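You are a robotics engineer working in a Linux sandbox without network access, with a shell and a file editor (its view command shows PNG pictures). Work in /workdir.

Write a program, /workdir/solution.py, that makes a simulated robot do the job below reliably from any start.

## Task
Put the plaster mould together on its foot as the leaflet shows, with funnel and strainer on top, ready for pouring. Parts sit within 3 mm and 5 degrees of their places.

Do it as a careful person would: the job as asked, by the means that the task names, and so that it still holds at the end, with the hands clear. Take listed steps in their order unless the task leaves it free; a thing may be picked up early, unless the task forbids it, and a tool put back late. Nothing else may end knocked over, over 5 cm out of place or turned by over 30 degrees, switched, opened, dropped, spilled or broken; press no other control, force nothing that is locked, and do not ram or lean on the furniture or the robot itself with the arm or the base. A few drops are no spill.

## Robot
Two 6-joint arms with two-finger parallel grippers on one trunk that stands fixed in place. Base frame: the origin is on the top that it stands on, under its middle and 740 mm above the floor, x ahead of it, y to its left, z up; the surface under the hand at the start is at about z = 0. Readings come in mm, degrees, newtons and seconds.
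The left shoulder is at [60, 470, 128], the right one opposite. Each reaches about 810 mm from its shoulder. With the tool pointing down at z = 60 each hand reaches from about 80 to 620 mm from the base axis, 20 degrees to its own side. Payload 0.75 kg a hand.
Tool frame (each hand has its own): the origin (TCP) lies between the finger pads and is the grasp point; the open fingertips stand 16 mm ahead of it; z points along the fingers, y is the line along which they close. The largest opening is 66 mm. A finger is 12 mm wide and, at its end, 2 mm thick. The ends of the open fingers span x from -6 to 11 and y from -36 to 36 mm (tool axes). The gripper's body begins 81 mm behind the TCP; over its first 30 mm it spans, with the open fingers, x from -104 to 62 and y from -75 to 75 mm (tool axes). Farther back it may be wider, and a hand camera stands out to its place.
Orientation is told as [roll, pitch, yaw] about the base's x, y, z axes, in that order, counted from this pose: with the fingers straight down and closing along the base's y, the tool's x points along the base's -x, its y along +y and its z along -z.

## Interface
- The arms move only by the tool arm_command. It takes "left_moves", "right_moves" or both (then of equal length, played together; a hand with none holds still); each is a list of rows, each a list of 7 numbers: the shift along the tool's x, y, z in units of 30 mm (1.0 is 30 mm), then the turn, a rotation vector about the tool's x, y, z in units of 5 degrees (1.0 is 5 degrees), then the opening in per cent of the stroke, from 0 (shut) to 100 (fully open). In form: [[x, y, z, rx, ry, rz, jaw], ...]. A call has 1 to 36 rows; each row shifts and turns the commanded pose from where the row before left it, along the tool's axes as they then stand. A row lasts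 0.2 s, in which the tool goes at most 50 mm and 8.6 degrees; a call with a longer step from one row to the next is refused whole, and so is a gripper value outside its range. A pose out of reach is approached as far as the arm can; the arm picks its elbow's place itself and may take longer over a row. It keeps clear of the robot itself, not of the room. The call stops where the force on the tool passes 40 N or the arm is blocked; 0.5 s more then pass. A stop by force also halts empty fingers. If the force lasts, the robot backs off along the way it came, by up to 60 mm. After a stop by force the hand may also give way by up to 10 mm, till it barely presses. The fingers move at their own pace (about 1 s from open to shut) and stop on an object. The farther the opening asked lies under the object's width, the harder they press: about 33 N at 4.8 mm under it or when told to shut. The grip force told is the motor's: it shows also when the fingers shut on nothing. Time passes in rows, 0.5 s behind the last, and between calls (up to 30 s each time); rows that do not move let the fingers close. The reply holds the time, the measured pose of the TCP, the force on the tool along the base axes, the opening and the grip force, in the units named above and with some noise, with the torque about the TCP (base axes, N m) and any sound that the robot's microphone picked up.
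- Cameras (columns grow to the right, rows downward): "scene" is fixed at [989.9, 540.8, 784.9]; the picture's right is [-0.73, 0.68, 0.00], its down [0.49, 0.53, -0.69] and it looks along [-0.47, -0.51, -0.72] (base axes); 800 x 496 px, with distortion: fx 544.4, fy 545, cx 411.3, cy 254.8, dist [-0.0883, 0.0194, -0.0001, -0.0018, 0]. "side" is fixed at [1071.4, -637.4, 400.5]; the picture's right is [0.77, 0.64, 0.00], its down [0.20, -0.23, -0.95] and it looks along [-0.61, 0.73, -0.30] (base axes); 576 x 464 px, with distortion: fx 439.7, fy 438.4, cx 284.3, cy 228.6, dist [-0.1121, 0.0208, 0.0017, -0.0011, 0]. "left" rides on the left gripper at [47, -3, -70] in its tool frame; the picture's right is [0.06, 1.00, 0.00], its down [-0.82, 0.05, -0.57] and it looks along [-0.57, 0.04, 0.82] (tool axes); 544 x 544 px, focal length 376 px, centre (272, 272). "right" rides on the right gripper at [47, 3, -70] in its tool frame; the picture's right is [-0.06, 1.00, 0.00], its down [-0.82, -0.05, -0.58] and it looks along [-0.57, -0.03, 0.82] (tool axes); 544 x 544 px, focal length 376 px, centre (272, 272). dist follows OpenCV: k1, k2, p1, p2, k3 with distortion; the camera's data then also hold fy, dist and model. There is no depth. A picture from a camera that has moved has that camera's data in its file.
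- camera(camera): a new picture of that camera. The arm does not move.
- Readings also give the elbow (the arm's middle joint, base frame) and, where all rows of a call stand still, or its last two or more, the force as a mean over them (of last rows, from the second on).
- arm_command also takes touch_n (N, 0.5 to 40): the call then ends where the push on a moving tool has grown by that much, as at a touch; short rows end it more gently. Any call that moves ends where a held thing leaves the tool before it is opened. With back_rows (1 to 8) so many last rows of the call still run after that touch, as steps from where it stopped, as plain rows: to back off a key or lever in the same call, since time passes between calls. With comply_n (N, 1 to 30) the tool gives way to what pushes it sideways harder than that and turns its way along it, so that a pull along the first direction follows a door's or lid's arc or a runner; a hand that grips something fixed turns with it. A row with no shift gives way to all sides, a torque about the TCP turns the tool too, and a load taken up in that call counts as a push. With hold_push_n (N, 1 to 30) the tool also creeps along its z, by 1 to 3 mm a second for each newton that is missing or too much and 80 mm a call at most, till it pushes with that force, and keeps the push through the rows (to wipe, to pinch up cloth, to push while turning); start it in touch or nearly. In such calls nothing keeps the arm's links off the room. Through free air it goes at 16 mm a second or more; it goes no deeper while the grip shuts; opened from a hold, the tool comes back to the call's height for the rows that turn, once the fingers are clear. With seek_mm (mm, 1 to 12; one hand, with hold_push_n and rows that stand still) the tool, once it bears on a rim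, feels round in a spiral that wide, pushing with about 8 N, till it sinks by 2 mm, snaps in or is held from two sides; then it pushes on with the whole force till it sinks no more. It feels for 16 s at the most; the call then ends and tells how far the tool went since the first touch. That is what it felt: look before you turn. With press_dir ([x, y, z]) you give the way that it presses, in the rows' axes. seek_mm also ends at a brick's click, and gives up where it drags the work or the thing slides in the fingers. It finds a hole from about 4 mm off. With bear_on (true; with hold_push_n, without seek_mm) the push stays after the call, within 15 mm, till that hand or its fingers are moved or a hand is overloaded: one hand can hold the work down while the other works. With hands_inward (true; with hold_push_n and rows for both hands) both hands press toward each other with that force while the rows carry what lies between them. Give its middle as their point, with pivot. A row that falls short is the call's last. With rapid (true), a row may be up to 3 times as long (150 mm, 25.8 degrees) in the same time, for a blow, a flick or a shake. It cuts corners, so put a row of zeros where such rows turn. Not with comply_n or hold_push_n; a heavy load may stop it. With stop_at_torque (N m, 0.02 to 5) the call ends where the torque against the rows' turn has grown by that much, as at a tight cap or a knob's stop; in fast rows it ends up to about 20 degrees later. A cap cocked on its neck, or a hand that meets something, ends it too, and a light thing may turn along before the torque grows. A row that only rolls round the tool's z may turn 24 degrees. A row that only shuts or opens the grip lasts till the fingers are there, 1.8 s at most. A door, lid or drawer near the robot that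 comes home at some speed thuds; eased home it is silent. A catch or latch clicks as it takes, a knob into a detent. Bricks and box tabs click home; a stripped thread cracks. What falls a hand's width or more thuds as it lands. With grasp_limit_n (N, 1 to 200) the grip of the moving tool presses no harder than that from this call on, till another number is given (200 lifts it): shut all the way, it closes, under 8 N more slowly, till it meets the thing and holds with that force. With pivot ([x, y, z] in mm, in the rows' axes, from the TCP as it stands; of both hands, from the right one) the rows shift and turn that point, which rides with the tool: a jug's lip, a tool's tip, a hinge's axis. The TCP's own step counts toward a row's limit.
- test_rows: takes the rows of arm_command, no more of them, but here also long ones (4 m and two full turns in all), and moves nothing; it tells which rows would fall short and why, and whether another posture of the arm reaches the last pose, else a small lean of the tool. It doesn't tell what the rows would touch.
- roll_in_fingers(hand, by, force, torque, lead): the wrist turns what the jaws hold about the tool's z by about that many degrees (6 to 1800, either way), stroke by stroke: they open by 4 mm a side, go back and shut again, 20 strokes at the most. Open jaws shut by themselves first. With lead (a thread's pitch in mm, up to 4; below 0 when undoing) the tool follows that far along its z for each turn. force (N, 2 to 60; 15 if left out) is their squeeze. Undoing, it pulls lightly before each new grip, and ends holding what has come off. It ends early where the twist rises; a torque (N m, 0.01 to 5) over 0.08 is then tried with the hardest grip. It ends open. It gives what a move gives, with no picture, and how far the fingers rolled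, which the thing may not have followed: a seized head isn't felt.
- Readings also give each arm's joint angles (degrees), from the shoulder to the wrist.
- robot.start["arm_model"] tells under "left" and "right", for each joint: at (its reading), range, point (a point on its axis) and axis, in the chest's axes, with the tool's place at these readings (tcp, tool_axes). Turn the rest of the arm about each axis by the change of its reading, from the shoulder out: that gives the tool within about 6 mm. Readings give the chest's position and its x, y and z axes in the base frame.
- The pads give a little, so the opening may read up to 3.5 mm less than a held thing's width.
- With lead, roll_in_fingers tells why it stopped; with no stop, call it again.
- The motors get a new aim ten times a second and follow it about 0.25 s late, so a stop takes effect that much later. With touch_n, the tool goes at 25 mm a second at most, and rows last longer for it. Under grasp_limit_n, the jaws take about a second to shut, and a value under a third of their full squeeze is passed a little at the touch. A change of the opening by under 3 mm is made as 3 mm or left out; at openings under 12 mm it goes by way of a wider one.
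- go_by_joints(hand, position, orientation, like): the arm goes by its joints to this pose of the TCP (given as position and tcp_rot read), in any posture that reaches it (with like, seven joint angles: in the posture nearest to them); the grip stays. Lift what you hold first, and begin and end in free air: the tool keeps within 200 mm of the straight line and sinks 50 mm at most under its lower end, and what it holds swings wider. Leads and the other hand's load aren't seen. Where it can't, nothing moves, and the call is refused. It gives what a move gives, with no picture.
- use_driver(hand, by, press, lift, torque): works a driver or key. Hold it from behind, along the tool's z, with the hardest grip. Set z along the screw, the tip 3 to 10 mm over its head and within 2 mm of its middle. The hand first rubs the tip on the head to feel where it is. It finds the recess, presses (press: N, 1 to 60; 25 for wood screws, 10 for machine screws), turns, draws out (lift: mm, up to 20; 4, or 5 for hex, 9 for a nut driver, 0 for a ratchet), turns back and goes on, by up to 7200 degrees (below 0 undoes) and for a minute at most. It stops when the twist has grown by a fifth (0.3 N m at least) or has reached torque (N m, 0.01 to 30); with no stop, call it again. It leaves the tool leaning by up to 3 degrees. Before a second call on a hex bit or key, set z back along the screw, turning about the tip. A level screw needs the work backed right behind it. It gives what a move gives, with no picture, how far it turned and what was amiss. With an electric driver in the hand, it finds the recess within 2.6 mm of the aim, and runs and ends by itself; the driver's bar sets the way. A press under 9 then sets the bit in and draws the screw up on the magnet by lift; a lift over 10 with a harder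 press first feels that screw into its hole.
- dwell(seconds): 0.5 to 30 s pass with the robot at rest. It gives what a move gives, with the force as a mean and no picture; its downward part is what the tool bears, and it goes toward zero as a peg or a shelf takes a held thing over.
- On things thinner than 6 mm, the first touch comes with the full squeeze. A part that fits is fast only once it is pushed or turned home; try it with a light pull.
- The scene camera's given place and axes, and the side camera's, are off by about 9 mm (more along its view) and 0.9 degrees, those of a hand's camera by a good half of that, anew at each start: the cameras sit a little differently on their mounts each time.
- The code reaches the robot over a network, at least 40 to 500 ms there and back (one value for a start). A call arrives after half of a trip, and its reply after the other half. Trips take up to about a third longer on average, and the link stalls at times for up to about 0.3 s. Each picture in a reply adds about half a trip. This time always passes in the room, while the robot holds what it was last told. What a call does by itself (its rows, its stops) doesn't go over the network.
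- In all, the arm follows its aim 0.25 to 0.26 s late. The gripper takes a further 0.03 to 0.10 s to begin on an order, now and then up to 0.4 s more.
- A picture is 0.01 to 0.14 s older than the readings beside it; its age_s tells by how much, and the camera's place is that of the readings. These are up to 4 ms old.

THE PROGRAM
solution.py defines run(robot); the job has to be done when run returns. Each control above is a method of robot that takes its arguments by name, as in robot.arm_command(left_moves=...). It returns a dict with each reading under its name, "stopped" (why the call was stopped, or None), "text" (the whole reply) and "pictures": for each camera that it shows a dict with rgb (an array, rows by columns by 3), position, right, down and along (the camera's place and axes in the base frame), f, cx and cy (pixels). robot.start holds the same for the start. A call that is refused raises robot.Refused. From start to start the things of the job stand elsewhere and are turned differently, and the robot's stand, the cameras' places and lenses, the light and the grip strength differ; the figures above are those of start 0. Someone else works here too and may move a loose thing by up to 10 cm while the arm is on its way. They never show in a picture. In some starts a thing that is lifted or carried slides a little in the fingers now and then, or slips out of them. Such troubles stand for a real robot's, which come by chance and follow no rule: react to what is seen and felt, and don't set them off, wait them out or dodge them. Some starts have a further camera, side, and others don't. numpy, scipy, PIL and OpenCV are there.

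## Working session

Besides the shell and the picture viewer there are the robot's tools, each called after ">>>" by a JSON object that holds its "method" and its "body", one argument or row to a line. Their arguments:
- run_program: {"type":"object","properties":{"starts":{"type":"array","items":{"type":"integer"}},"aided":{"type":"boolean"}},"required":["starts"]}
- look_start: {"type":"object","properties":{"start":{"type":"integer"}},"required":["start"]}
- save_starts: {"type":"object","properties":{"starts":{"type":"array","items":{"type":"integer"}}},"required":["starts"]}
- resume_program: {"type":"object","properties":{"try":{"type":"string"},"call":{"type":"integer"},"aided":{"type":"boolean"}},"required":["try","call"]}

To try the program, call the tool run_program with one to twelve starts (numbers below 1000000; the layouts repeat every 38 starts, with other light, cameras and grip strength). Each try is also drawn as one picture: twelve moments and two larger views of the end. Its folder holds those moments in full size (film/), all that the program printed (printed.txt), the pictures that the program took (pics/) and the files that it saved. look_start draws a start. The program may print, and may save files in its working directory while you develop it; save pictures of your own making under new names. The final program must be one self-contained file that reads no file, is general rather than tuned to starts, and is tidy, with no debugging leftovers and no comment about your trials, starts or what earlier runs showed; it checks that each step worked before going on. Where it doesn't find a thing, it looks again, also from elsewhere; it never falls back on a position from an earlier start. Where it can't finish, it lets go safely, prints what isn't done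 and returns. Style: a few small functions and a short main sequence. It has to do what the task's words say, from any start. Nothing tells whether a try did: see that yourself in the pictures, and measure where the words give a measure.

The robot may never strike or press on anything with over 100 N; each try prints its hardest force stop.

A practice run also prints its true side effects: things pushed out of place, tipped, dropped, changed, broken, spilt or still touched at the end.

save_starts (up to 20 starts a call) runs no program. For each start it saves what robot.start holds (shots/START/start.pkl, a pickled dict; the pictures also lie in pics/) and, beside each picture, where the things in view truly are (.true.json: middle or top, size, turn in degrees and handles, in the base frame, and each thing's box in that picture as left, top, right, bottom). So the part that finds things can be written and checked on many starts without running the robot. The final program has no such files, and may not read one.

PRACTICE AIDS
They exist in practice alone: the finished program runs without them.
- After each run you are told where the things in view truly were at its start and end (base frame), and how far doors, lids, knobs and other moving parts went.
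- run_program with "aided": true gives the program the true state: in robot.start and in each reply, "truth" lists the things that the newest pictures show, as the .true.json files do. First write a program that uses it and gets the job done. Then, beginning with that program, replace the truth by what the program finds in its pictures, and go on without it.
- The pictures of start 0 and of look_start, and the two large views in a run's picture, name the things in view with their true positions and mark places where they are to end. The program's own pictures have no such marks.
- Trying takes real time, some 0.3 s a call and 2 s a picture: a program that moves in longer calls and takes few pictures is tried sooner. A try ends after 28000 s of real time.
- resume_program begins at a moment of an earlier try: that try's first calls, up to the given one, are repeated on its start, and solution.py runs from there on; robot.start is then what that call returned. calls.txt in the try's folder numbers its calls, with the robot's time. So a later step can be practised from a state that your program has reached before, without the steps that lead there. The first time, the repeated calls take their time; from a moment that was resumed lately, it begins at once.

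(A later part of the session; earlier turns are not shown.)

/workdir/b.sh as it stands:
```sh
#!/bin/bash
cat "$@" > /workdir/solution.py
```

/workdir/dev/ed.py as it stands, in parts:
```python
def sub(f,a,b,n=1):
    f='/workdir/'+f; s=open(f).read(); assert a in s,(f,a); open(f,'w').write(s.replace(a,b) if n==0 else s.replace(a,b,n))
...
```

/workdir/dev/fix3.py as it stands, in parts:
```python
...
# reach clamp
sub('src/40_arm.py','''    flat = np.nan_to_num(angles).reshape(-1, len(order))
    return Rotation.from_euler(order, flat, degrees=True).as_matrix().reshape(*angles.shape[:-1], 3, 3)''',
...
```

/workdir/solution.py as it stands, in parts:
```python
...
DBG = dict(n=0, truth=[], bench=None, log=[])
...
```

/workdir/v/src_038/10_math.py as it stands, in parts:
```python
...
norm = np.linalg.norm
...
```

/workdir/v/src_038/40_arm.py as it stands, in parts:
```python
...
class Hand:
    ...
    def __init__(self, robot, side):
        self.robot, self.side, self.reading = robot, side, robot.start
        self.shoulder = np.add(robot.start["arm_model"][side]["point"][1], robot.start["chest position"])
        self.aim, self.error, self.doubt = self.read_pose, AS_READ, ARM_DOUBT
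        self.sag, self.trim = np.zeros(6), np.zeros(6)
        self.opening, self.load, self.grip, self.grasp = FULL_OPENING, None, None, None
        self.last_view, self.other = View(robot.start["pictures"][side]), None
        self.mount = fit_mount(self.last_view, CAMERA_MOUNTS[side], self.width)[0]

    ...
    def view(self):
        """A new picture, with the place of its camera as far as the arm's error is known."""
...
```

```bash
cd /workdir && ./b.sh src/[1-9]*.py && python dev/unused.py; awk 'length>120' solution.py | wc -l; grep -c "DBG\|pickle\|open(" solution.py; rm -rf v/src_041; cp -r src v/src_041
```

```text
once ['run']
undefined set()
long adjust 34
long viewpoints 27
long plan 28
0
0
```

>>> {"method": "run_program", "body": {
  "starts": [424,425,426,427,428,429,430,431,432,433,434,435]
}}

```text
start 424: the program ran to its end; ended at 870 s after 369 calls; force stops 0; side effects: none; picture: runs/041_start424/film.png
truly, at the start (base frame, mm): mould foot middle [470.0, -10.0, 15.0], turned 90.0 degrees; mould wall middle [520.0, -392.0, 55.0], turned 77.0 degrees; mould wall middle [503.0, -256.0, 55.0], turned -171.0 degrees; mould wall middle [399.0, -352.0, 55.0], turned 49.0 degrees; mould hoop middle [590.0, 245.0, 19.0], turned 100.0 degrees; pouring collar middle [510.0, 350.0, 25.0], turned 90.0 degrees; slip funnel middle [460.0, 225.0, 42.0], turned 180.0 degrees; slip strainer middle [379.0, 400.0, 21.0], turned -28.0 degrees; mould leaflet middle [183.0, 10.0, 133.0], turned 89.0 degrees; mould wall board middle [500.0, -307.0, 5.0], turned 89.0 degrees; mould fittings board middle [495.0, 280.0, 5.0], turned 90.0 degrees
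truly, at the end (base frame, mm): mould foot middle [470.0, -9.0, 15.0], turned 90.0 degrees; mould wall middle [499.0, -9.0, 65.0], turned -60.0 degrees; mould wall middle [455.0, 14.0, 65.0], turned 60.0 degrees; mould wall middle [458.0, -36.0, 65.0], turned 180.0 degrees; mould hoop middle [472.0, -9.0, 95.0], turned 90.0 degrees; pouring collar middle [471.0, -10.0, 119.0], turned 60.0 degrees; slip funnel middle [472.0, -9.0, 146.0], turned 21.0 degrees; slip strainer middle [471.0, 16.0, 178.0], turned 89.0 degrees; mould wall board middle [500.0, -306.0, 5.0], turned 89.0 degrees; mould fittings board middle [495.0, 280.0, 5.0], turned 90.0 degrees
Trouble: the wall cannot be brought over its seat
Trouble: the wall cannot be brought over its seat
Trouble: the wall cannot be brought over its seat
Trouble: the wall cannot be brought over its seat
Trouble: the hoop is not where it was
Trouble: stopped in row 21 (left hand): the held thing left the tool
The mould is ready for pouring.

start 425: the program ran to its end; ended at 537 s after 245 calls; force stops 0; side effects: none; picture: runs/041_start425/film.png
truly, at the start (base frame, mm): mould foot middle [470.0, -10.0, 15.0], turned 90.0 degrees; mould wall middle [518.0, -381.0, 55.0], turned -157.0 degrees; mould wall middle [497.0, -249.0, 55.0], turned -170.0 degrees; mould wall middle [394.0, -347.0, 55.0], turned 50.0 degrees; mould hoop middle [590.0, 245.0, 19.0], turned 100.0 degrees; pouring collar middle [510.0, 350.0, 25.0], turned 90.0 degrees; slip funnel middle [460.0, 225.0, 42.0], turned 180.0 degrees; slip strainer middle [360.0, 423.0, 15.0], turned 92.0 degrees; mould leaflet middle [163.0, 6.0, 133.0], turned 91.0 degrees; mould wall board middle [495.0, -300.0, 5.0],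 turned 90.0 degrees; mould fittings board middle [495.0, 280.0, 5.0], turned 90.0 degrees
truly, at the end (base frame, mm): mould foot middle [470.0, -10.0, 15.0], turned 90.0 degrees; mould wall middle [499.0, -8.0, 65.0], turned -59.0 degrees; mould wall middle [453.0, 14.0, 65.0], turned 62.0 degrees; mould wall middle [458.0, -36.0, 65.0], turned -179.0 degrees; mould hoop middle [470.0, -10.0, 95.0], turned 92.0 degrees; pouring collar middle [470.0, -10.0, 119.0], turned 90.0 degrees; slip funnel middle [471.0, -10.0, 146.0], turned 76.0 degrees; slip strainer middle [469.0, 15.0, 178.0], turned 92.0 degrees; mould wall board middle [495.0, -300.0, 5.0], turned 90.0 degrees; mould fittings board middle [495.0, 280.0, 5.0], turned 90.0 degrees
Trouble: the wall is not where it was
The mould is ready for pouring.

start 426: the program ran to its end; ended at 551 s after 239 calls; force stops 0; side effects: none; picture: runs/041_start426/film.png
truly, at the start (base frame, mm): mould foot middle [470.0, -10.0, 15.0], turned 90.0 degrees; mould wall middle [514.0, -399.0, 55.0], turned -17.0 degrees; mould wall middle [497.0, -249.0, 55.0], turned -170.0 degrees; mould wall middle [394.0, -347.0, 55.0], turned 50.0 degrees; mould hoop middle [590.0, 245.0, 19.0], turned 100.0 degrees; pouring collar middle [510.0, 350.0, 25.0], turned 90.0 degrees; slip funnel middle [460.0, 225.0, 42.0], turned 180.0 degrees; slip strainer middle [386.0, 376.0, 21.0], turned 141.0 degrees; mould leaflet middle [190.0, -10.0, 133.0], turned 90.0 degrees; mould fittings board middle [495.0, 280.0, 5.0], turned 90.0 degrees; mould wall board middle [495.0, -300.0, 5.0], turned 90.0 degrees
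truly, at the end (base frame, mm): mould foot middle [470.0, -10.0, 15.0], turned 90.0 degrees; mould wall middle [498.0, -7.0, 65.0], turned -58.0 degrees; mould wall middle [454.0, 14.0, 65.0], turned 61.0 degrees; mould wall middle [458.0, -36.0, 65.0], turned -179.0 degrees; mould hoop middle [470.0, -11.0, 95.0], turned 91.0 degrees; pouring collar middle [470.0, -11.0, 119.0], turned 91.0 degrees; slip funnel middle [470.0, -9.0, 146.0], turned 1.0 degrees; slip strainer middle [471.0, 16.0, 178.0], turned 92.0 degrees; mould wall board middle [495.0, -300.0, 5.0], turned 90.0 degrees; mould fittings board middle [495.0, 280.0, 5.0], turned 90.0 degrees
The mould is ready for pouring.

start 427: the program ran to its end; ended at 522 s after 241 calls; force stops 0; side effects: none; picture: runs/041_start427/film.png
truly, at the start (base frame, mm): mould foot middle [470.0, -10.0, 15.0], turned 90.0 degrees; mould wall middle [519.0, -390.0, 55.0], turned -102.0 degrees; mould wall middle [497.0, -249.0, 55.0], turned -170.0 degrees; mould wall middle [394.0, -347.0, 55.0], turned 50.0 degrees; mould hoop middle [591.0, 247.0, 19.0], turned 101.0 degrees; pouring collar middle [510.0, 351.0, 25.0], turned 91.0 degrees; slip funnel middle [461.0, 226.0, 42.0], turned -179.0 degrees; slip strainer middle [340.0, 358.0, 21.0], turned -98.0 degrees; mould leaflet middle [170.0, -6.0, 133.0], turned 88.0 degrees; mould wall board middle [495.0, -300.0, 5.0], turned 90.0 degrees; mould fittings board middle [495.0, 281.0, 5.0], turned 91.0 degrees
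truly, at the end (base frame, mm): mould foot middle [470.0, -10.0, 15.0], turned 90.0 degrees; mould wall middle [499.0, -8.0, 65.0], turned -60.0 degrees; mould wall middle [456.0, 14.0, 65.0], turned 60.0 degrees; mould wall middle [457.0, -35.0, 65.0], turned 180.0 degrees; mould hoop middle [471.0, -11.0, 95.0], turned 89.0 degrees; pouring collar middle [471.0, -10.0, 119.0], turned 90.0 degrees; slip funnel middle [471.0, -9.0, 146.0], turned 0.0 degrees; slip strainer middle [470.0, 16.0, 178.0], turned 89.0 degrees; mould wall board middle [495.0, -300.0, 5.0], turned 90.0 degrees; mould fittings board middle [495.0, 281.0, 5.0], turned 91.0 degrees
The mould is ready for pouring.

start 428: the program ran to its end; ended at 534 s after 232 calls; force stops 0; side effects: none; picture: runs/041_start428/film.png
truly, at the start (base frame, mm): mould foot middle [470.0, -10.0, 15.0], turned 90.0 degrees; mould wall middle [591.0, -352.0, 55.0], turned 105.0 degrees; mould wall middle [497.0, -249.0, 55.0], turned -170.0 degrees; mould wall middle [394.0, -347.0, 55.0], turned 50.0 degrees; mould hoop middle [590.0, 245.0, 19.0], turned 100.0 degrees; pouring collar middle [510.0, 350.0, 25.0], turned 90.0 degrees; slip funnel middle [460.0, 225.0, 42.0], turned 180.0 degrees; slip strainer middle [370.0, 402.0, 21.0], turned 66.0 degrees; mould leaflet middle [171.0, -2.0, 133.0], turned 88.0 degrees; mould fittings board middle [495.0, 280.0, 5.0], turned 90.0 degrees; mould wall board middle [495.0, -300.0, 5.0], turned 90.0 degrees
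truly, at the end (base frame, mm): mould foot middle [470.0, -10.0, 15.0], turned 90.0 degrees; mould wall middle [499.0, -9.0, 65.0], turned -61.0 degrees; mould wall middle [454.0, 14.0, 65.0], turned 60.0 degrees; mould wall middle [458.0, -36.0, 65.0], turned 180.0 degrees; mould hoop middle [471.0, -10.0, 95.0], turned 90.0 degrees; pouring collar middle [471.0, -10.0, 119.0], turned 91.0 degrees; slip funnel middle [471.0, -10.0, 146.0], turned 17.0 degrees; slip strainer middle [471.0, 16.0, 178.0], turned 90.0 degrees; mould wall board middle [495.0, -300.0, 5.0], turned 90.0 degrees; mould fittings board middle [495.0, 280.0, 5.0], turned 90.0 degrees
The mould is ready for pouring.

start 429: the program ran to its end; ended at 535 s after 233 calls; force stops 0; side effects: none; picture: runs/041_start429/film.png
truly, at the start (base frame, mm): mould foot middle [470.0, -60.0, 15.0], turned 90.0 degrees; mould wall middle [594.0, -437.0, 55.0], turned -137.0 degrees; mould wall middle [497.0, -299.0, 55.0], turned -170.0 degrees; mould wall middle [394.0, -397.0, 55.0], turned 50.0 degrees; mould hoop middle [590.0, 195.0, 19.0], turned 100.0 degrees; pouring collar middle [510.0, 300.0, 25.0], turned 90.0 degrees; slip funnel middle [460.0, 175.0, 42.0], turned 180.0 degrees; slip strainer middle [329.0, 326.0, 21.0], turned -173.0 degrees; mould leaflet middle [179.0, -56.0, 133.0], turned 92.0 degrees; mould fittings board middle [495.0, 230.0, 5.0], turned 90.0 degrees; mould wall board middle [495.0, -350.0, 5.0], turned 90.0 degrees
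truly, at the end (base frame, mm): mould foot middle [470.0, -60.0, 15.0], turned 90.0 degrees; mould wall middle [499.0, -58.0, 65.0], turned -60.0 degrees; mould wall middle [455.0, -36.0, 65.0], turned 60.0 degrees; mould wall middle [457.0, -85.0, 65.0], turned -180.0 degrees; mould hoop middle [471.0, -59.0, 95.0], turned 90.0 degrees; pouring collar middle [470.0, -60.0, 119.0], turned 101.0 degrees; slip funnel middle [470.0, -59.0, 146.0], turned 30.0 degrees; slip strainer middle [469.0, -35.0, 178.0], turned 90.0 degrees; mould wall board middle [495.0, -350.0, 5.0], turned 90.0 degrees; mould fittings board middle [495.0, 230.0, 5.0], turned 90.0 degrees; mould leaflet middle [179.0, -56.0, 133.0], turned 92.0 degrees
The mould is ready for pouring.

start 430: the program ran to its end; ended at 658 s after 275 calls; force stops 0; side effects: none; picture: runs/041_start430/film.png
truly, at the start (base frame, mm): mould foot middle [470.0, -10.0, 15.0], turned 90.0 degrees; mould wall middle [560.0, -392.0, 55.0], turned 163.0 degrees; mould wall middle [497.0, -249.0, 55.0], turned -170.0 degrees; mould wall middle [394.0, -347.0, 55.0], turned 50.0 degrees; mould hoop middle [590.0, 245.0, 19.0], turned 100.0 degrees; pouring collar middle [510.0, 350.0, 25.0], turned 90.0 degrees; slip funnel middle [460.0, 225.0, 42.0], turned 180.0 degrees; slip strainer middle [354.0, 315.0, 21.0], turned 97.0 degrees; mould leaflet middle [190.0, -10.0, 133.0], turned 90.0 degrees; mould fittings board middle [495.0, 280.0, 5.0], turned 90.0 degrees; mould wall board middle [495.0, -300.0, 5.0], turned 90.0 degrees
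truly, at the end (base frame, mm): mould foot middle [470.0, -10.0, 15.0], turned 90.0 degrees; mould wall middle [499.0, -8.0, 65.0], turned -60.0 degrees; mould wall middle [455.0, 14.0, 65.0], turned 60.0 degrees; mould wall middle [457.0, -37.0, 65.0], turned -180.0 degrees; mould hoop middle [471.0, -10.0, 95.0], turned 90.0 degrees; pouring collar middle [470.0, -10.0, 119.0], turned 89.0 degrees; slip funnel middle [470.0, -10.0, 146.0], turned 6.0 degrees; slip strainer middle [471.0, 15.0, 178.0], turned 90.0 degrees; mould wall board middle [495.0, -300.0, 5.0], turned 90.0 degrees; mould fittings board middle [495.0, 280.0, 5.0], turned 90.0 degrees
Trouble: the wall is not where it was
The mould is ready for pouring.

start 431: the program ran to its end; ended at 550 s after 237 calls; force stops 0; side effects: none; picture: runs/041_start431/film.png
truly, at the start (base frame, mm): mould foot middle [470.0, -10.0, 15.0], turned 90.0 degrees; mould wall middle [576.0, -403.0, 55.0], turned -155.0 degrees; mould wall middle [504.0, -258.0, 55.0], turned -171.0 degrees; mould wall middle [399.0, -353.0, 55.0], turned 49.0 degrees; mould hoop middle [590.0, 245.0, 19.0], turned 100.0 degrees; pouring collar middle [510.0, 350.0, 25.0], turned 90.0 degrees; slip funnel middle [460.0, 225.0, 42.0], turned 180.0 degrees; slip strainer middle [347.0, 387.0, 21.0], turned 53.0 degrees; mould leaflet middle [161.0, 4.0, 133.0], turned 88.0 degrees; mould fittings board middle [495.0, 280.0, 5.0], turned 90.0 degrees; mould wall board middle [501.0, -309.0, 5.0], turned 89.0 degrees
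truly, at the end (base frame, mm): mould foot middle [470.0, -10.0, 15.0], turned 90.0 degrees; mould wall middle [499.0, -9.0, 65.0], turned -62.0 degrees; mould wall middle [455.0, 14.0, 65.0], turned 58.0 degrees; mould wall middle [457.0, -35.0, 65.0], turned 178.0 degrees; mould hoop middle [470.0, -10.0, 95.0], turned 87.0 degrees; pouring collar middle [470.0, -10.0, 119.0], turned 89.0 degrees; slip funnel middle [471.0, -9.0, 146.0], turned 13.0 degrees; slip strainer middle [472.0, 17.0, 178.0], turned 89.0 degrees; mould wall board middle [501.0, -309.0, 5.0], turned 89.0 degrees; mould fittings board middle [495.0, 280.0, 5.0], turned 90.0 degrees
The mould is ready for pouring.

start 432: the program ran to its end; ended at 572 s after 245 calls; force stops 0; side effects: none; picture: runs/041_start432/film.png
truly, at the start (base frame, mm): mould foot middle [470.0, -10.0, 15.0], turned 90.0 degrees; mould wall middle [541.0, -406.0, 55.0], turned -169.0 degrees; mould wall middle [502.0, -252.0, 55.0], turned -170.0 degrees; mould wall middle [399.0, -349.0, 55.0], turned 50.0 degrees; mould hoop middle [590.0, 245.0, 19.0], turned 100.0 degrees; pouring collar middle [510.0, 350.0, 25.0], turned 90.0 degrees; slip funnel middle [460.0, 225.0, 42.0], turned 180.0 degrees; slip strainer middle [315.0, 329.0, 16.0], turned 159.0 degrees; mould leaflet middle [178.0, 19.0, 133.0], turned 88.0 degrees; mould fittings board middle [495.0, 280.0, 5.0], turned 90.0 degrees; mould wall board middle [500.0, -303.0, 5.0], turned 90.0 degrees
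truly, at the end (base frame, mm): mould foot middle [470.0, -10.0, 15.0], turned 90.0 degrees; mould wall middle [499.0, -8.0, 65.0], turned -60.0 degrees; mould wall middle [455.0, 15.0, 65.0], turned 61.0 degrees; mould wall middle [458.0, -36.0, 65.0], turned -179.0 degrees; mould hoop middle [472.0, -10.0, 95.0], turned 90.0 degrees; pouring collar middle [471.0, -10.0, 119.0], turned 90.0 degrees; slip funnel middle [470.0, -9.0, 146.0], turned 1.0 degrees; slip strainer middle [471.0, 16.0, 178.0], turned 91.0 degrees; mould wall board middle [500.0, -303.0, 5.0], turned 90.0 degrees; mould fittings board middle [495.0, 280.0, 5.0], turned 90.0 degrees
The mould is ready for pouring.

start 433: the program ran to its end; ended at 638 s after 302 calls; force stops 0; side effects: none; picture: runs/041_start433/film.png
truly, at the start (base frame, mm): mould foot middle [470.0, -10.0, 15.0], turned 90.0 degrees; mould wall middle [611.0, -397.0, 55.0], turned -134.0 degrees; mould wall middle [497.0, -249.0, 55.0], turned -170.0 degrees; mould wall middle [394.0, -347.0, 55.0], turned 50.0 degrees; mould hoop middle [632.0, 336.0, 19.0], turned 117.0 degrees; pouring collar middle [510.0, 350.0, 25.0], turned 90.0 degrees; slip funnel middle [460.0, 225.0, 42.0], turned 180.0 degrees; slip strainer middle [298.0, 362.0, 13.0], turned 173.0 degrees; mould leaflet middle [176.0, -4.0, 133.0], turned 91.0 degrees; mould wall board middle [495.0, -300.0, 5.0], turned 90.0 degrees; mould fittings board middle [495.0, 280.0, 5.0], turned 90.0 degrees
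truly, at the end (base frame, mm): mould foot middle [472.0, -13.0, 15.0], turned 91.0 degrees; mould wall middle [501.0, -11.0, 65.0], turned -60.0 degrees; mould wall middle [457.0, 10.0, 65.0], turned 60.0 degrees; mould wall middle [459.0, -39.0, 65.0], turned -179.0 degrees; mould hoop middle [471.0, -13.0, 95.0], turned 90.0 degrees; pouring collar middle [472.0, -13.0, 119.0], turned 90.0 degrees; slip funnel middle [473.0, -13.0, 146.0], turned 4.0 degrees; slip strainer middle [472.0, 12.0, 178.0], turned 90.0 degrees; mould wall board middle [495.0, -300.0, 5.0], turned 90.0 degrees; mould fittings board middle [495.0, 280.0, 5.0], turned 90.0 degrees
The mould is ready for pouring.

start 434: the program ran to its end; ended at 644 s after 271 calls; force stops 0; side effects: none; picture: runs/041_start434/film.png
truly, at the start (base frame, mm): mould foot middle [470.0, -10.0, 15.0], turned 90.0 degrees; mould wall middle [558.0, -479.0, 21.0], turned 159.0 degrees; mould wall middle [497.0, -249.0, 55.0], turned -170.0 degrees; mould wall middle [394.0, -347.0, 55.0], turned 50.0 degrees; mould hoop middle [590.0, 245.0, 19.0], turned 100.0 degrees; pouring collar middle [510.0, 350.0, 25.0], turned 90.0 degrees; slip funnel middle [460.0, 225.0, 42.0], turned 180.0 degrees; slip strainer middle [384.0, 372.0, 21.0], turned 65.0 degrees; mould leaflet middle [173.0, -4.0, 133.0], turned 90.0 degrees; mould fittings board middle [495.0, 280.0, 5.0], turned 90.0 degrees; mould wall board middle [495.0, -300.0, 5.0], turned 90.0 degrees
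truly, at the end (base frame, mm): mould foot middle [470.0, -10.0, 15.0], turned 90.0 degrees; mould wall middle [500.0, -6.0, 65.0], turned -58.0 degrees; mould wall middle [455.0, 15.0, 65.0], turned 61.0 degrees; mould wall middle [458.0, -35.0, 65.0], turned -179.0 degrees; mould hoop middle [471.0, -9.0, 95.0], turned 90.0 degrees; pouring collar middle [470.0, -10.0, 119.0], turned 179.0 degrees; slip funnel middle [471.0, -9.0, 146.0], turned 1.0 degrees; slip strainer middle [470.0, 17.0, 178.0], turned 91.0 degrees; mould wall board middle [495.0, -300.0, 5.0], turned 90.0 degrees; mould fittings board middle [495.0, 280.0, 5.0], turned 90.0 degrees
The mould is ready for pouring.

start 435: the program ran to its end; ended at 691 s after 255 calls; force stops 0; side effects: none; picture: runs/041_start435/film.png
truly, at the start (base frame, mm): mould foot middle [470.0, -10.0, 15.0], turned 90.0 degrees; mould wall middle [591.0, -352.0, 55.0], turned 105.0 degrees; mould wall middle [497.0, -249.0, 55.0], turned -170.0 degrees; mould wall middle [394.0, -347.0, 55.0], turned 50.0 degrees; mould hoop middle [592.0, 249.0, 19.0], turned 98.0 degrees; pouring collar middle [515.0, 356.0, 25.0], turned 88.0 degrees; slip funnel middle [461.0, 233.0, 42.0], turned 178.0 degrees; slip strainer middle [366.0, 419.0, 19.0], turned -104.0 degrees; mould leaflet middle [176.0, 3.0, 133.0], turned 89.0 degrees; mould wall board middle [495.0, -300.0, 5.0], turned 90.0 degrees; mould fittings board middle [498.0, 287.0, 5.0], turned 88.0 degrees
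truly, at the end (base frame, mm): mould foot middle [470.0, -10.0, 15.0], turned 90.0 degrees; mould wall middle [499.0, -8.0, 65.0], turned -59.0 degrees; mould wall middle [454.0, 14.0, 65.0], turned 61.0 degrees; mould wall middle [458.0, -36.0, 65.0], turned -179.0 degrees; mould hoop middle [470.0, -10.0, 95.0], turned 91.0 degrees; pouring collar middle [470.0, -10.0, 119.0], turned 84.0 degrees; slip funnel middle [471.0, -9.0, 146.0], turned 27.0 degrees; slip strainer middle [471.0, 16.0, 178.0], turned 90.0 degrees; mould wall board middle [495.0, -300.0, 5.0], turned 90.0 degrees; mould fittings board middle [498.0, 287.0, 5.0], turned 88.0 degrees
Trouble: the wall is not where it was
The mould is ready for pouring.
```

```bash
cd /workdir && cat > dev/ends.py <<'EOF'
import sys,numpy as np
# row: start, foot x y yaw, 3x wall x y yaw, hoop x y yaw, collar x y, funnel x y, strainer x y yaw
for l in sys.stdin:
    v=list(map(float,l.split())); s=int(v[0]); f=np.array(v[1:3]); fy=v[3]-90; v=v[4:]
    R=lambda a:np.array([[np.cos(np.radians(a)),-np.sin(np.radians(a))],[np.sin(np.radians(a)),np.cos(np.radians(a))]])
    w=lambda a,p:abs((a+p/2)%p-p/2); D=[];A=[]
    for k in range(3):
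        x,y,a=v[3*k:3*k+3]; n=min((-60,60,180),key=lambda n:w(a-n,360))+fy
        D.append(np.linalg.norm([x,y]-f-R(n)@(12.6,25.2))); A.append(w(a-n,360))
    D+=[np.linalg.norm(v[9:11]-f),np.linalg.norm(v[12:14]-f),np.linalg.norm(v[14:16]-f),np.linalg.norm(v[16:18]-f-R(fy)@(0,26))]
    A+=[w(v[11]-90-fy,180),w(v[18]-90-fy,360)]
    print(s,'worst %.1f mm, %.0f deg'%(max(D),max(A)))
EOF
python dev/ends.py <<'EOF'
424 470 -9 90 499 -9 -60 455 14 60 458 -36 180 472 -9 90 471 -10 472 -9 471 16 89
425 470 -10 90 499 -8 -59 453 14 62 458 -36 -179 470 -10 92 470 -10 471 -10 469 15 92
426 470 -10 90 498 -7 -58 454 14 61 458 -36 -179 470 -11 91 470 -11 470 -9 471 16 92
427 470 -10 90 499 -8 -60 456 14 60 457 -35 180 471 -11 89 471 -10 471 -9 470 16 89
428 470 -10 90 499 -9 -61 454 14 60 458 -36 180 471 -10 90 471 -10 471 -10 471 16 90
429 470 -60 90 499 -58 -60 455 -36 60 457 -85 -180 471 -59 90 470 -60 470 -59 469 -35 90
430 470 -10 90 499 -8 -60 455 14 60 457 -37 -180 471 -10 90 470 -10 470 -10 471 15 90
431 470 -10 90 499 -9 -62 455 14 58 457 -35 178 470 -10 87 470 -10 471 -9 472 17 89
432 470 -10 90 499 -8 -60 455 15 61 458 -36 -179 472 -10 90 471 -10 470 -9 471 16 91
433 472 -13 91 501 -11 -60 457 10 60 459 -39 -179 471 -13 90 472 -13 473 -13 472 12 90
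434 470 -10 90 500 -6 -58 455 15 61 458 -35 -179 471 -9 90 470 -10 471 -9 470 17 91
435 470 -10 90 499 -8 -59 454 14 61 458 -36 -179 470 -10 91 470 -10 471 -9 471 16 90
EOF
cat src/30_vision.py; sed -n '63,400p' src/35_find.py
```

```text
424 worst 2.0 mm, 1 deg
425 worst 1.6 mm, 2 deg
426 worst 1.3 mm, 2 deg
427 worst 1.6 mm, 1 deg
428 worst 1.1 mm, 1 deg
429 worst 1.4 mm, 0 deg
430 worst 1.8 mm, 0 deg
431 worst 2.2 mm, 3 deg
432 worst 2.0 mm, 1 deg
433 worst 1.1 mm, 1 deg
434 worst 3.0 mm, 2 deg
435 worst 1.4 mm, 1 deg
# ---------------------------------------------------------------- fitting shapes to pictures

EDGE_VARIANCE = 2.0


class View:
    """A picture without distortion, and the pose of its camera (x right, y down, z along)."""

    def __init__(self, picture):
        self.rgb = np.ascontiguousarray(picture["rgb"])
        self.focus = np.array([picture["f"], picture.get("fy", picture["f"])], float)
        self.centre = np.array([picture["cx"], picture["cy"]]) - 0.5
        if "dist" in picture:
            lens = np.array([[self.focus[0], 0, self.centre[0]], [0, self.focus[1], self.centre[1]], [0, 0, 1]])
            self.rgb = cv2.undistort(self.rgb, lens, np.array(picture["dist"], float))
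        left, _, right = np.linalg.svd(np.column_stack([picture[axis] for axis in ("right", "down", "along")]))
        self.pose = make_pose(left @ right, picture["position"])
        self.size = np.array(self.rgb.shape[1::-1])
        self.smooth = cv2.GaussianBlur(self.rgb.astype(np.float32), (0, 0), 0.75)
        self.grain = max(0.5, float(np.median(abs(np.diff(self.smooth, axis=1)))))
        self.blockers, self.cache = [], {}
        self.expected = self.slope = self.doubt = self.doubt_left = None
        self.grid = self.free = self.in_area = self.masks = self.purple = self.wood = self.table = self.board = None

    @property
    def pivot(self):
        return self.pose[:3, 3]

    def project(self, points):
        local = (points - self.pose[:3, 3]) @ self.pose[:3, :3]
        return local[..., :2] / np.maximum(local[..., 2:], 1.0) * self.focus + self.centre

    def rays(self, pixels):
        return np.insert((pixels - self.centre) / self.focus, 2, 1.0, axis=-1) @ self.pose[:3, :3].T

    def ground(self, pixels, height):
        rays = self.rays(np.asarray(pixels, float))
        return self.pose[:3, 3] + rays * (height - self.pose[2, 3]) / np.minimum(rays[..., 2:], -1e-3)

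    def shows(self, pixels, border=3):
        return ((pixels > border) & (pixels < self.size - 1 - border)).all(-1)

    def trace(self, pose, edges):
        """Where edges at this pose lie in the picture, and the picture's directions across them."""
        pixels = self.project(apply(pose, edges[:, :3]))
        along = self.project(apply(pose, edges[:, :3] + 0.1 * edges[:, 3:])) - pixels
        return pixels, unit(along)[:, ::-1] * [-1, 1]

    def sample(self, pixels, across, offsets, sideways=0.0):
        spots = (pixels + across[:, ::-1] * [-sideways, sideways])[:, None] + across[:, None] * offsets[:, None]
        spots = spots.astype(np.float32)
        return cv2.remap(self.smooth, spots[..., 0], spots[..., 1], cv2.INTER_CUBIC, borderMode=cv2.BORDER_REPLICATE)

    def steps_across(self, pixels, across, span):
        """The offsets at which the colour steps, within span of each pixel, and how clearly (0 to 1)."""
        offsets = np.arange(-span - 1, span + 1.1, 0.5)
        colours = sum(self.sample(pixels, across, offsets, sideways) for sideways in (-1.3, 0, 1.3)) / 3
        slope = norm(colours[:, 2:] - colours[:, :-2], axis=2) / 1.73
        where, strength = peaks(slope, offsets[1:-1])
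        return where, np.clip((strength - 1.5 * self.grain) / (5 + 2 * self.grain), 0, 3) ** 0.5


def peaks(curves, offsets):
    """The refined place and the height of each local maximum; the height is 0 elsewhere."""
    before, here, after = curves[:, :-2], curves[:, 1:-1], curves[:, 2:]
    fine = 0.5 * (before - after) / np.minimum(before - 2 * here + after, -1e-6)
    return (offsets[1:-1] + np.clip(fine, -0.5, 0.5) * (offsets[1] - offsets[0]),
            np.where((here > before) & (here >= after), here, 0))


def hidden(points, eye, blockers):
    """Which of the points the blockers hide from the eye."""
    result = np.zeros(len(points), bool)
    for blocker in blockers:
        shape, local = blocker.shape, inv(blocker.pose)
        starts, end = apply(local, points), apply(local, eye)
        ways = unit(end - starts)
        nearest = ((shape.middle - starts) * ways).sum(1)
        half = np.sqrt(np.maximum(shape.radius ** 2 - ((shape.middle - starts) ** 2).sum(1) + nearest ** 2, 0))
        first, last = np.maximum(nearest - half, 0.8), np.minimum(nearest + half, norm(end - starts, axis=1) - 8)
        test = np.flatnonzero((last > first) & ~result)
        if len(test):
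            along = np.linspace(first[test], last[test], 110, axis=1, dtype=np.float32)[..., None]
            spots = starts[test, None].astype(np.float32) + ways[test, None].astype(np.float32) * along
            result[test] = shape.contains(spots).any(1)
    return result


def grippers_in(view):
    return [Thing(blocker.shape, view.pose @ blocker.pose) for blocker in view.blockers]


def visible_edges(view, thing, others=(), every=1):
    eye = view.pose[:3, 3]
    edges = thing.shape.edges(apply(inv(thing.pose), eye))[::every]
    points = apply(thing.pose, edges[:, :3])
    not_end_on = abs(((edges[:, 3:] @ thing.pose[:3, :3].T) * unit(eye - points)).sum(1)) < 0.93
    keep = not_end_on & view.shows(view.project(points))
    blockers = [thing] + [other for other in others if other is not thing] + grippers_in(view)
    return edges[keep][~hidden(points[keep], eye, blockers)]


def edge_equations(view, thing, edges, span):
    """The colour steps near each edge point, and how the point moves in the picture with a
    small shift of the thing or a turn of it about the origin."""
    pixels, across = view.trace(thing.pose, edges)
    points = apply(thing.pose, edges[:, :3])
    local = (points - view.pose[:3, 3]) @ view.pose[:3, :3]
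    pull = across * view.focus / local[:, 2:]
    pull = np.column_stack([pull, -(pull * local[:, :2]).sum(1) / local[:, 2]]) @ view.pose[:3, :3].T
    where, clear = view.steps_across(pixels, across, span)
    return points, pull, where, clear * view.shows(pixels)[:, None]


def adjust(views, things, spans, free, priors=None, edges=None, others=()):
    """Moves the free ones of the views and things till the edges lie on the pictures, looking spans
    pixels far, round by round. Each thing's score becomes the share of its edges that were found.
    Gives the doubt that is left."""
    priors = priors or [item.pose for item in free]
    edges = edges or [[visible_edges(view, thing, [*things, *others]) for thing in things] for view in views]
    pairs = [(v, t, e) for v, row in zip(views, edges) for t, e in zip(things, row) if len(e) > 5]
    stiffness = EDGE_VARIANCE * inv(block_diag(*[item.doubt for item in free]))
    for thing in things:
        thing.score, thing.seen = 0.0, 0
    if not pairs:
        return EDGE_VARIANCE * inv(stiffness)
    for span in spans:
        blocks = []
        for view, thing, seen in pairs:
            points, pull, where, clear = edge_equations(view, thing, seen, span)
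            signs = [(item is thing) - (item is view) for item in free]
            slope = np.hstack([sign * np.hstack([pull, np.radians(np.cross(points - item.pivot, pull))])
                               for sign, item in zip(signs, free)])
            blocks.append((slope, where, clear, np.full(len(points), things.index(thing))))
        slope, where, clear, owner = (np.concatenate(column) for column in zip(*blocks))
        drift = np.concatenate([step_between(prior, item.pose, item.pivot) for prior, item in zip(priors, free)])
        step, rows = np.zeros(len(drift)), np.arange(len(slope))
        for width in np.array([0.6, 0.45, 0.33, 0.25]) * span:
            misses = where - (slope @ step)[:, None]
            best = (clear / (1 + (misses / (1.5 * width)) ** 2)).argmax(1)
            miss, found = misses[rows, best], np.minimum(clear[rows, best], 1)
            weighted = slope.T * (found / (1 + (miss / width) ** 2) ** 2 / max(1.0, width) ** 2)
            step = np.linalg.solve(weighted @ slope + stiffness, weighted @ where[rows, best] - stiffness @ drift)
        for k, item in enumerate(free):
            item.pose = nudged(item.pose, step[6 * k:6 * k + 6], item.pivot)
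    for k, thing in enumerate(things):
        thing.seen = (owner == k).sum()
        thing.score = float((found * np.exp(-miss ** 2))[owner == k].sum() / max(30, thing.seen))
    return EDGE_VARIANCE * inv(weighted @ slope + stiffness)


def edge_maps(view):
    """For each of eight directions, how clearly the colour steps that way at each pixel."""
    if "edges" not in view.cache:
        blurred = cv2.GaussianBlur(view.smooth, (0, 0), 0.8)
        dx, dy = cv2.Sobel(blurred, -1, 1, 0) / 8, cv2.Sobel(blurred, -1, 0, 1) / 8
        total = np.sqrt((dx ** 2 + dy ** 2).mean(2)) + 1e-6
        clear = np.clip((total - view.grain) / (4 + view.grain), 0, 1.5) ** 0.7
        maps = [np.sqrt(((dx * np.cos(a) + dy * np.sin(a)) ** 2).mean(2)) / total for a in np.arange(8) * np.pi / 8]
        view.cache["edges"] = [(clear * share ** 6).astype(np.float32) for share in maps]
    return view.cache["edges"]


def sum_of_shifts(maps, pixels, reach):
    """The mean of maps[k] at pixels[k] + shift, for all shifts up to reach."""
    total = np.zeros((2 * reach + 1, 2 * reach + 1), np.float32)
    for layer, (x, y) in zip(maps, np.round(pixels).astype(int) - reach):
        window = layer[max(y, 0):max(y + 2 * reach + 1, 0), max(x, 0):max(x + 2 * reach + 1, 0)]
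        total[max(-y, 0):max(-y, 0) + window.shape[0], max(-x, 0):max(-x, 0) + window.shape[1]] += window
    return total / max(len(pixels), 1)


def edge_shifts(view, maps, things, edges, reach):
    """How well the things' edges lie on the picture, for all shifts up to reach."""
    pixels, across = (np.vstack(x) for x in zip(*[view.trace(t.pose, e) for t, e in zip(things, edges)]))
    directions = np.round(np.arctan2(across[:, 1], across[:, 0]) * 8 / np.pi).astype(int) % 8
    return sum_of_shifts([maps[k] for k in directions], pixels, reach)


def sideways_step(view, point, pixels):
    """The shift that moves a point by so many pixels in the picture."""
    depth = (point - view.pose[:3, 3]) @ view.pose[:3, 2]
    return view.pose[:3, :2] @ (pixels / view.focus * depth)


def steps_within(limit, spacing):
    return np.arange(-int(limit / spacing), int(limit / spacing) + 1) * spacing


def turned_poses(thing, pose):
    """The pose, and others spun or tipped from it as far as the thing's doubt makes likely."""
    tip, _, spin = np.sqrt(thing.doubt.diagonal()[3:])
    spun = [pose @ turn("z", angle) for angle in steps_within(1.6 * spin * bool(thing.shape.spin), 4)]
    tips = [np.r_[0, 0, 0, apply(turn("z", way), (1.5 * tip, 0, 0))] for way in range(0, 360 * (tip > 6), 60)]
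    return spun + [nudged(pose, step, apply(pose, thing.shape.middle)) for step in tips]


def track(view, things, free, reach, others=(), tries=5):
    """Fits the view to the things, or the one thing to the view, whichever is free, from up to
    reach mm off. Gives the share of the edges that were found."""
    prior, sign = free.pose, -1 if free is view else 1
    edges = [visible_edges(view, thing, [*things, *others]) for thing in things]
    counts = np.array([len(seen) for seen in edges])
    if counts.sum() < 20:
        return 0.0
    centre = np.vstack([apply(t.pose, e[:, :3]) for t, e in zip(things, edges)]).mean(0)
    distance, guesses = norm(centre - view.pivot), []
    pixels = int(min(110, reach * view.focus[0] / distance) + 2)
    for depth in steps_within(min(reach, 24), distance / 25):
        for turned in [prior] if free is view else turned_poses(free, prior):
            free.pose = shift(*(depth * unit(centre - view.pivot))) @ turned
            scores = edge_shifts(view, edge_maps(view), things, [seen[::2] for seen in edges], pixels)
            _, best, _, place = cv2.minMaxLoc(cv2.GaussianBlur(scores, (0, 0), 1.5))
            guesses.append((best, shift(*sign * sideways_step(view, centre, np.subtract(place, pixels))) @ free.pose))
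    results, guesses = [], [pose for _, pose in sorted(guesses, key=lambda guess: -guess[0])[:tries]]
    for free.pose, spans in [(prior, (4, 3, 2))] + [(pose, (9, 6, 4, 3, 2)) for pose in (prior, *guesses)]:
        adjust([view], things, spans, [free], [prior], [edges])
        results.append((counts @ [thing.score for thing in things], free.pose))
    free.pose = max(results, key=lambda result: result[0])[1]
    view.doubt_left = adjust([view], things, (4, 3, 2, 2), [free], [prior], others=others)
    return counts @ [thing.score for thing in things] / counts.sum()


FINGER_EDGES = [((8.85, 2.19, 15), (13.93, 12.88, -10)), ((-0.37, -0.09, 15.8), (7.13, -0.09, 15.8)),
                ((-1.87, 0.1, 14), (-16.01, 4.04, -25))]


def fit_mount(view, mount, width):
    """The camera's true pose in the tool frame, from the outline of the dark fingers in its
    picture, and the share of that outline found."""
    sides = [np.vstack([line(*np.add(ends, (0, width / 2, 0)) * (1, side, 1), 1.0) for ends in FINGER_EDGES])
             for side in (-1, 1)]
    cores = np.repeat([(4, -width / 2 - 2, 0), (4, width / 2 + 2, 0)], len(sides[0]), axis=0)
    edges, fingers, stiffness = np.vstack(sides), Thing(None, np.eye(4)), np.array([4, 4, 6, 0.4, 0.4, 0.4]) ** -2
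    view.pose, rows = mount, np.arange(len(edges))
    for span in (50, 35, 25, 15, 10, 6, 4, 3):
        pixels, across = view.trace(fingers.pose, edges)
        outward = np.sign(((pixels - view.project(cores)) * across).sum(1))[:, None]
        offsets = np.arange(-span - 3, span + 3.1, 0.5)
        grey = view.sample(pixels, across * outward, offsets).mean(2)
        where, rise = peaks((grey[:, 7:-5] - grey[:, 5:-7]) * (grey[:, :-12] < 90), offsets[6:-6])
        best = (rise * np.exp(-0.5 * (where / span) ** 2)).argmax(1)
        target, found = where[rows, best], (rise[rows, best] > 4) & view.shows(pixels)
        points, pull = edge_equations(view, fingers, edges, 1)[:2]
        slope = -outward * np.hstack([pull, np.radians(np.cross(points - view.pose[:3, 3], pull))])
        drift, step = step_between(mount, view.pose, view.pose[:3, 3]), np.zeros(6)
        for _ in range(5):
            weight = found / ((span / 5) ** 2 + (target - slope @ step) ** 2)
            step = np.linalg.solve((slope.T * weight) @ slope + np.diag(stiffness),
                                   (slope.T * weight) @ target - stiffness * drift)
        view.pose = nudged(view.pose, step, view.pose[:3, 3])
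    return view.pose, np.mean(found & (abs(target - slope @ step) < 0.7))


def mark_work_area(view, leaflet):
    """Narrows the marks to the work area beside the leaflet, and tells the table's wood from a board's."""
    eye, rays = apply(inv(leaflet), view.pivot), view.rays(view.grid) @ leaflet[:3, :3]
    normal = np.array([1, 0, LEAFLET_LEAN])
    hits = eye - rays * (eye @ normal / np.minimum(rays @ normal, -1e-3))[..., None]
    view.free &= view.in_area & enlarged(view, (abs(hits[..., 1]) > LEAFLET_HALF_WIDTH + 24) | (hits[..., 2] < -8))
    view.masks = {colour: mask & view.free for colour, mask in view.masks.items()}
    wood = view.wood & view.free
    view.table = wood & (view.purple < np.percentile(view.purple[wood], 25) + 0.045)
    view.board = wood & ~view.table


def silhouette(view, thing):
    pixels = view.project(apply(thing.pose, thing.shape.skin))
    mask = np.zeros(view.rgb.shape[:2], bool)
    mask[tuple(np.round(pixels[view.shows(pixels, 0)]).astype(int).T[::-1])] = True
    return closed(mask, 3)


def in_plain_view(view, thing, share=0.9):
    pixels = view.project(apply(thing.pose, thing.shape.skin))
    return view.shows(pixels).all() and view.free[tuple(pixels.astype(int).T[::-1])].mean() > share


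def resting_things(shape, floor=5, leaning=False):
    """The ways in which a shape may rest, or also lean. The score of each tells how likely it is."""
    for rank, rest in enumerate(shape.rests):
        for tip in TIPS if leaning else TIPS[:1]:
            pose, tipped = shape.grounded(tip @ rest), tip is not TIPS[0]
            for yaw in range(0, (shape.spin or 1) if abs(pose[2, 2]) > 0.99 else 360, 18):
                thing = Thing(shape, shift(z=floor) @ turn("z", yaw) @ pose, loose(shape, leaning=tipped))
                thing.score = 1 - 0.1 * rank - 0.06 * tipped
                yield thing


def explain(view, maps, seed, blob, guesses, known):
    """Which of the guesses, once fitted, best explains a blob of colour round a pixel, and how well."""
    rough = []
    for thing in map(copy.copy, guesses):
        thing.pose = shift(*(view.ground(seed, thing.pivot[2]) - thing.pivot)) @ thing.pose
        edges = visible_edges(view, thing, known, every=2)
        if len(edges) > 30:
            reach = int(45 * view.focus[0] / norm(thing.pivot - view.pivot))
            _, best, _, place = cv2.minMaxLoc(edge_shifts(view, maps, [thing], [edges], reach))
            middle = view.ground(view.project(thing.pivot) + place - reach, thing.pivot[2])
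            thing.pose = shift(*(middle - thing.pivot)) @ thing.pose
            rough.append((best * overlap(view, thing, blob), thing.score, thing))
    fitted = [(likely * track(view, [thing], thing, 6, known, tries=2) * overlap(view, thing, blob), thing)
              for _, likely, thing in sorted(rough, key=lambda guess: -guess[0])[:8 + len(rough) // 40]]
    return max([(0.0, None), *fitted], key=lambda result: result[0])


def overlap(view, thing, blob):
    """How well a thing and a blob of its colour cover each other."""
    shown, mask = silhouette(view, thing) & view.free, view.masks[thing.shape.colour]
    covered = grown(shown, 2)[blob & mask].mean() if (blob & mask).any() else 1
    return np.sqrt(grown(mask, 2)[shown].mean() * covered) if shown.any() else 0.0


def find_parts(view, guesses, known, share=0.9):
    """The parts like the guesses that are in plain view beside the known things."""
    found = []
    for colour, mask in view.masks.items():
        wanted = [guess for guess in guesses if guess.shape.colour == colour]
        near = grown(mask, 4) | ~view.free
        maps = [cv2.GaussianBlur(layer * near - 0.5 * ~near, (0, 0), 1.5) for layer in edge_maps(view)]
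        left = closed(mask, 50 if colour == "red" else 3)
        for thing in known:
            left &= ~grown(closed(silhouette(view, thing), 50), 6)
        for _ in range(8 if wanted else 0):
            _, depth, _, seed = cv2.minMaxLoc(cv2.distanceTransform(left.astype(np.uint8), cv2.DIST_L2, 3))
            if depth < 9:
                break
            blob = cv2.connectedComponents(left.astype(np.uint8))[1]
            blob = blob == blob[seed[::-1]]
            seed = np.clip(np.mean(np.nonzero(blob), 1)[::-1], np.subtract(seed, 30), np.add(seed, 30))
            merit, best = explain(view, maps, seed, blob, wanted, [*known, *found]) if mask[blob].any() else (0, None)
            if merit > 0.45 and in_plain_view(view, best, share):
                found.append(best)
                blob = grown(closed(silhouette(view, best), 50), 8)
            left &= ~blob
    return found


def unexplained(view, things):
    """The place of the largest patch of colour that is none of the things, if there is one."""
    left = closed(np.any(list(view.masks.values()), 0), 3)
    for thing in things:
        left &= ~grown(closed(silhouette(view, thing), 50), 18)
    _, depth, _, seed = cv2.minMaxLoc(cv2.distanceTransform(np.pad(left, 1).astype(np.uint8), cv2.DIST_L2, 3))
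    return [view.ground(seed, 20)] if depth > 10 else []


def find_leaning(view, shape, leaflet, known):
    """The parts of a shape that lean on something. Coloured ones also show against the leaflet."""
    if shape.colour != "pale":
        mark_colours(view)
        mark_work_area(view, shift(-80) @ leaflet)
    return find_parts(view, list(resting_things(shape, leaning=True)), known, 0.55)


def find_perched(view, shape, place, known):
    """The part of a shape, if any, that lies on the known things at about some place. Only such
    edges count as those things do not explain."""
    blank = np.zeros_like(view.free)
    explained = blank.copy()
    for thing in known:
        pixels = view.project(apply(thing.pose, visible_edges(view, thing, known)[:, :3]))
        explained[tuple(np.round(pixels).astype(int).T[::-1])] = True
    maps = [cv2.GaussianBlur(layer * ~grown(explained, 3), (0, 0), 1.5) for layer in edge_maps(view)]
    seed = view.project(place + UP * shape.middle[2])
    merit, best = explain(view, maps, seed, blank, resting_things(shape, place[2] + 5, True), known)
    if merit < 0.55 or not in_plain_view(view, best, 0.7):
        return []
    return [best] if edge_shifts(view, maps, [best], [visible_edges(view, best, known)], 0).max() > 0.15 else []


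def places_in(view, mask, spacing, outline):
    """The places of a grid on the table round which all points of the outline show in the mask."""
    places = np.mgrid[340:661:spacing, -560:561:spacing, 0:1].reshape(3, -1).T
    pixels = view.project(places[:, None] + outline)
    seen = view.shows(pixels).all(1)
    columns, rows = np.moveaxis(pixels[seen].astype(int), -1, 0)
    return {tuple(place) for place in places[seen][mask[rows, columns].mean(1) > 0.995]}


def bare_spots(view):
    """The places where the picture shows a hand's breadth of bare table."""
    return places_in(view, view.table, 20, np.vstack([ring(radius, 0, 180)[:, :3] for radius in (12, 30, 47)]))


def board_spots(view, old):
    """The places that a board covers, by the picture and the old ones that it does not show bare."""
    top = [(0, 0, BOARD_TOP)]
    return old - places_in(view, view.table, 10, top) | places_in(view, ~closed(~view.board, 6), 10, top)
```

```bash
cd /workdir && python - <<'EOF'
import sys; sys.path.insert(0,'dev')
from ed import *
sub('src/30_vision.py','''    """The camera's true pose in the tool frame, from the outline of the dark fingers in its
    picture, and the share of that outline found."""''','''    """The camera's true pose in the tool frame, from the outline of the dark fingers in its picture."""''',1)
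sub('src/30_vision.py','''    return view.pose, np.mean(found & (abs(target - slope @ step) < 0.7))''','''    return view.pose''',1)
sub('src/40_arm.py','CAMERA_MOUNTS[side], self.width)[0]','CAMERA_MOUNTS[side], self.width)',1)
EOF
./b.sh src/[1-9]*.py && python dev/unused.py; grep -n "fit_mount" solution.py; diff solution.py runs/041_start435/solution.py; awk 'length>120' solution.py | wc -l; grep -n -i "DBG\|pickle\|open(\|truth\|trial\|imwrite" solution.py; rm -rf v/src_042; cp -r src v/src_042
```

```text
once ['run']
undefined set()
long adjust 34
long viewpoints 27
long plan 28
457:def fit_mount(view, mount, width):
727:        self.mount = fit_mount(self.last_view, CAMERA_MOUNTS[side], self.width)
458c458,459
<     """The camera's true pose in the tool frame, from the outline of the dark fingers in its picture."""
---
>     """The camera's true pose in the tool frame, from the outline of the dark fingers in its
>     picture, and the share of that outline found."""
480c481
<     return view.pose
---
>     return view.pose, np.mean(found & (abs(target - slope @ step) < 0.7))
727c728
<         self.mount = fit_mount(self.last_view, CAMERA_MOUNTS[side], self.width)
---
>         self.mount = fit_mount(self.last_view, CAMERA_MOUNTS[side], self.width)[0]
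0
```

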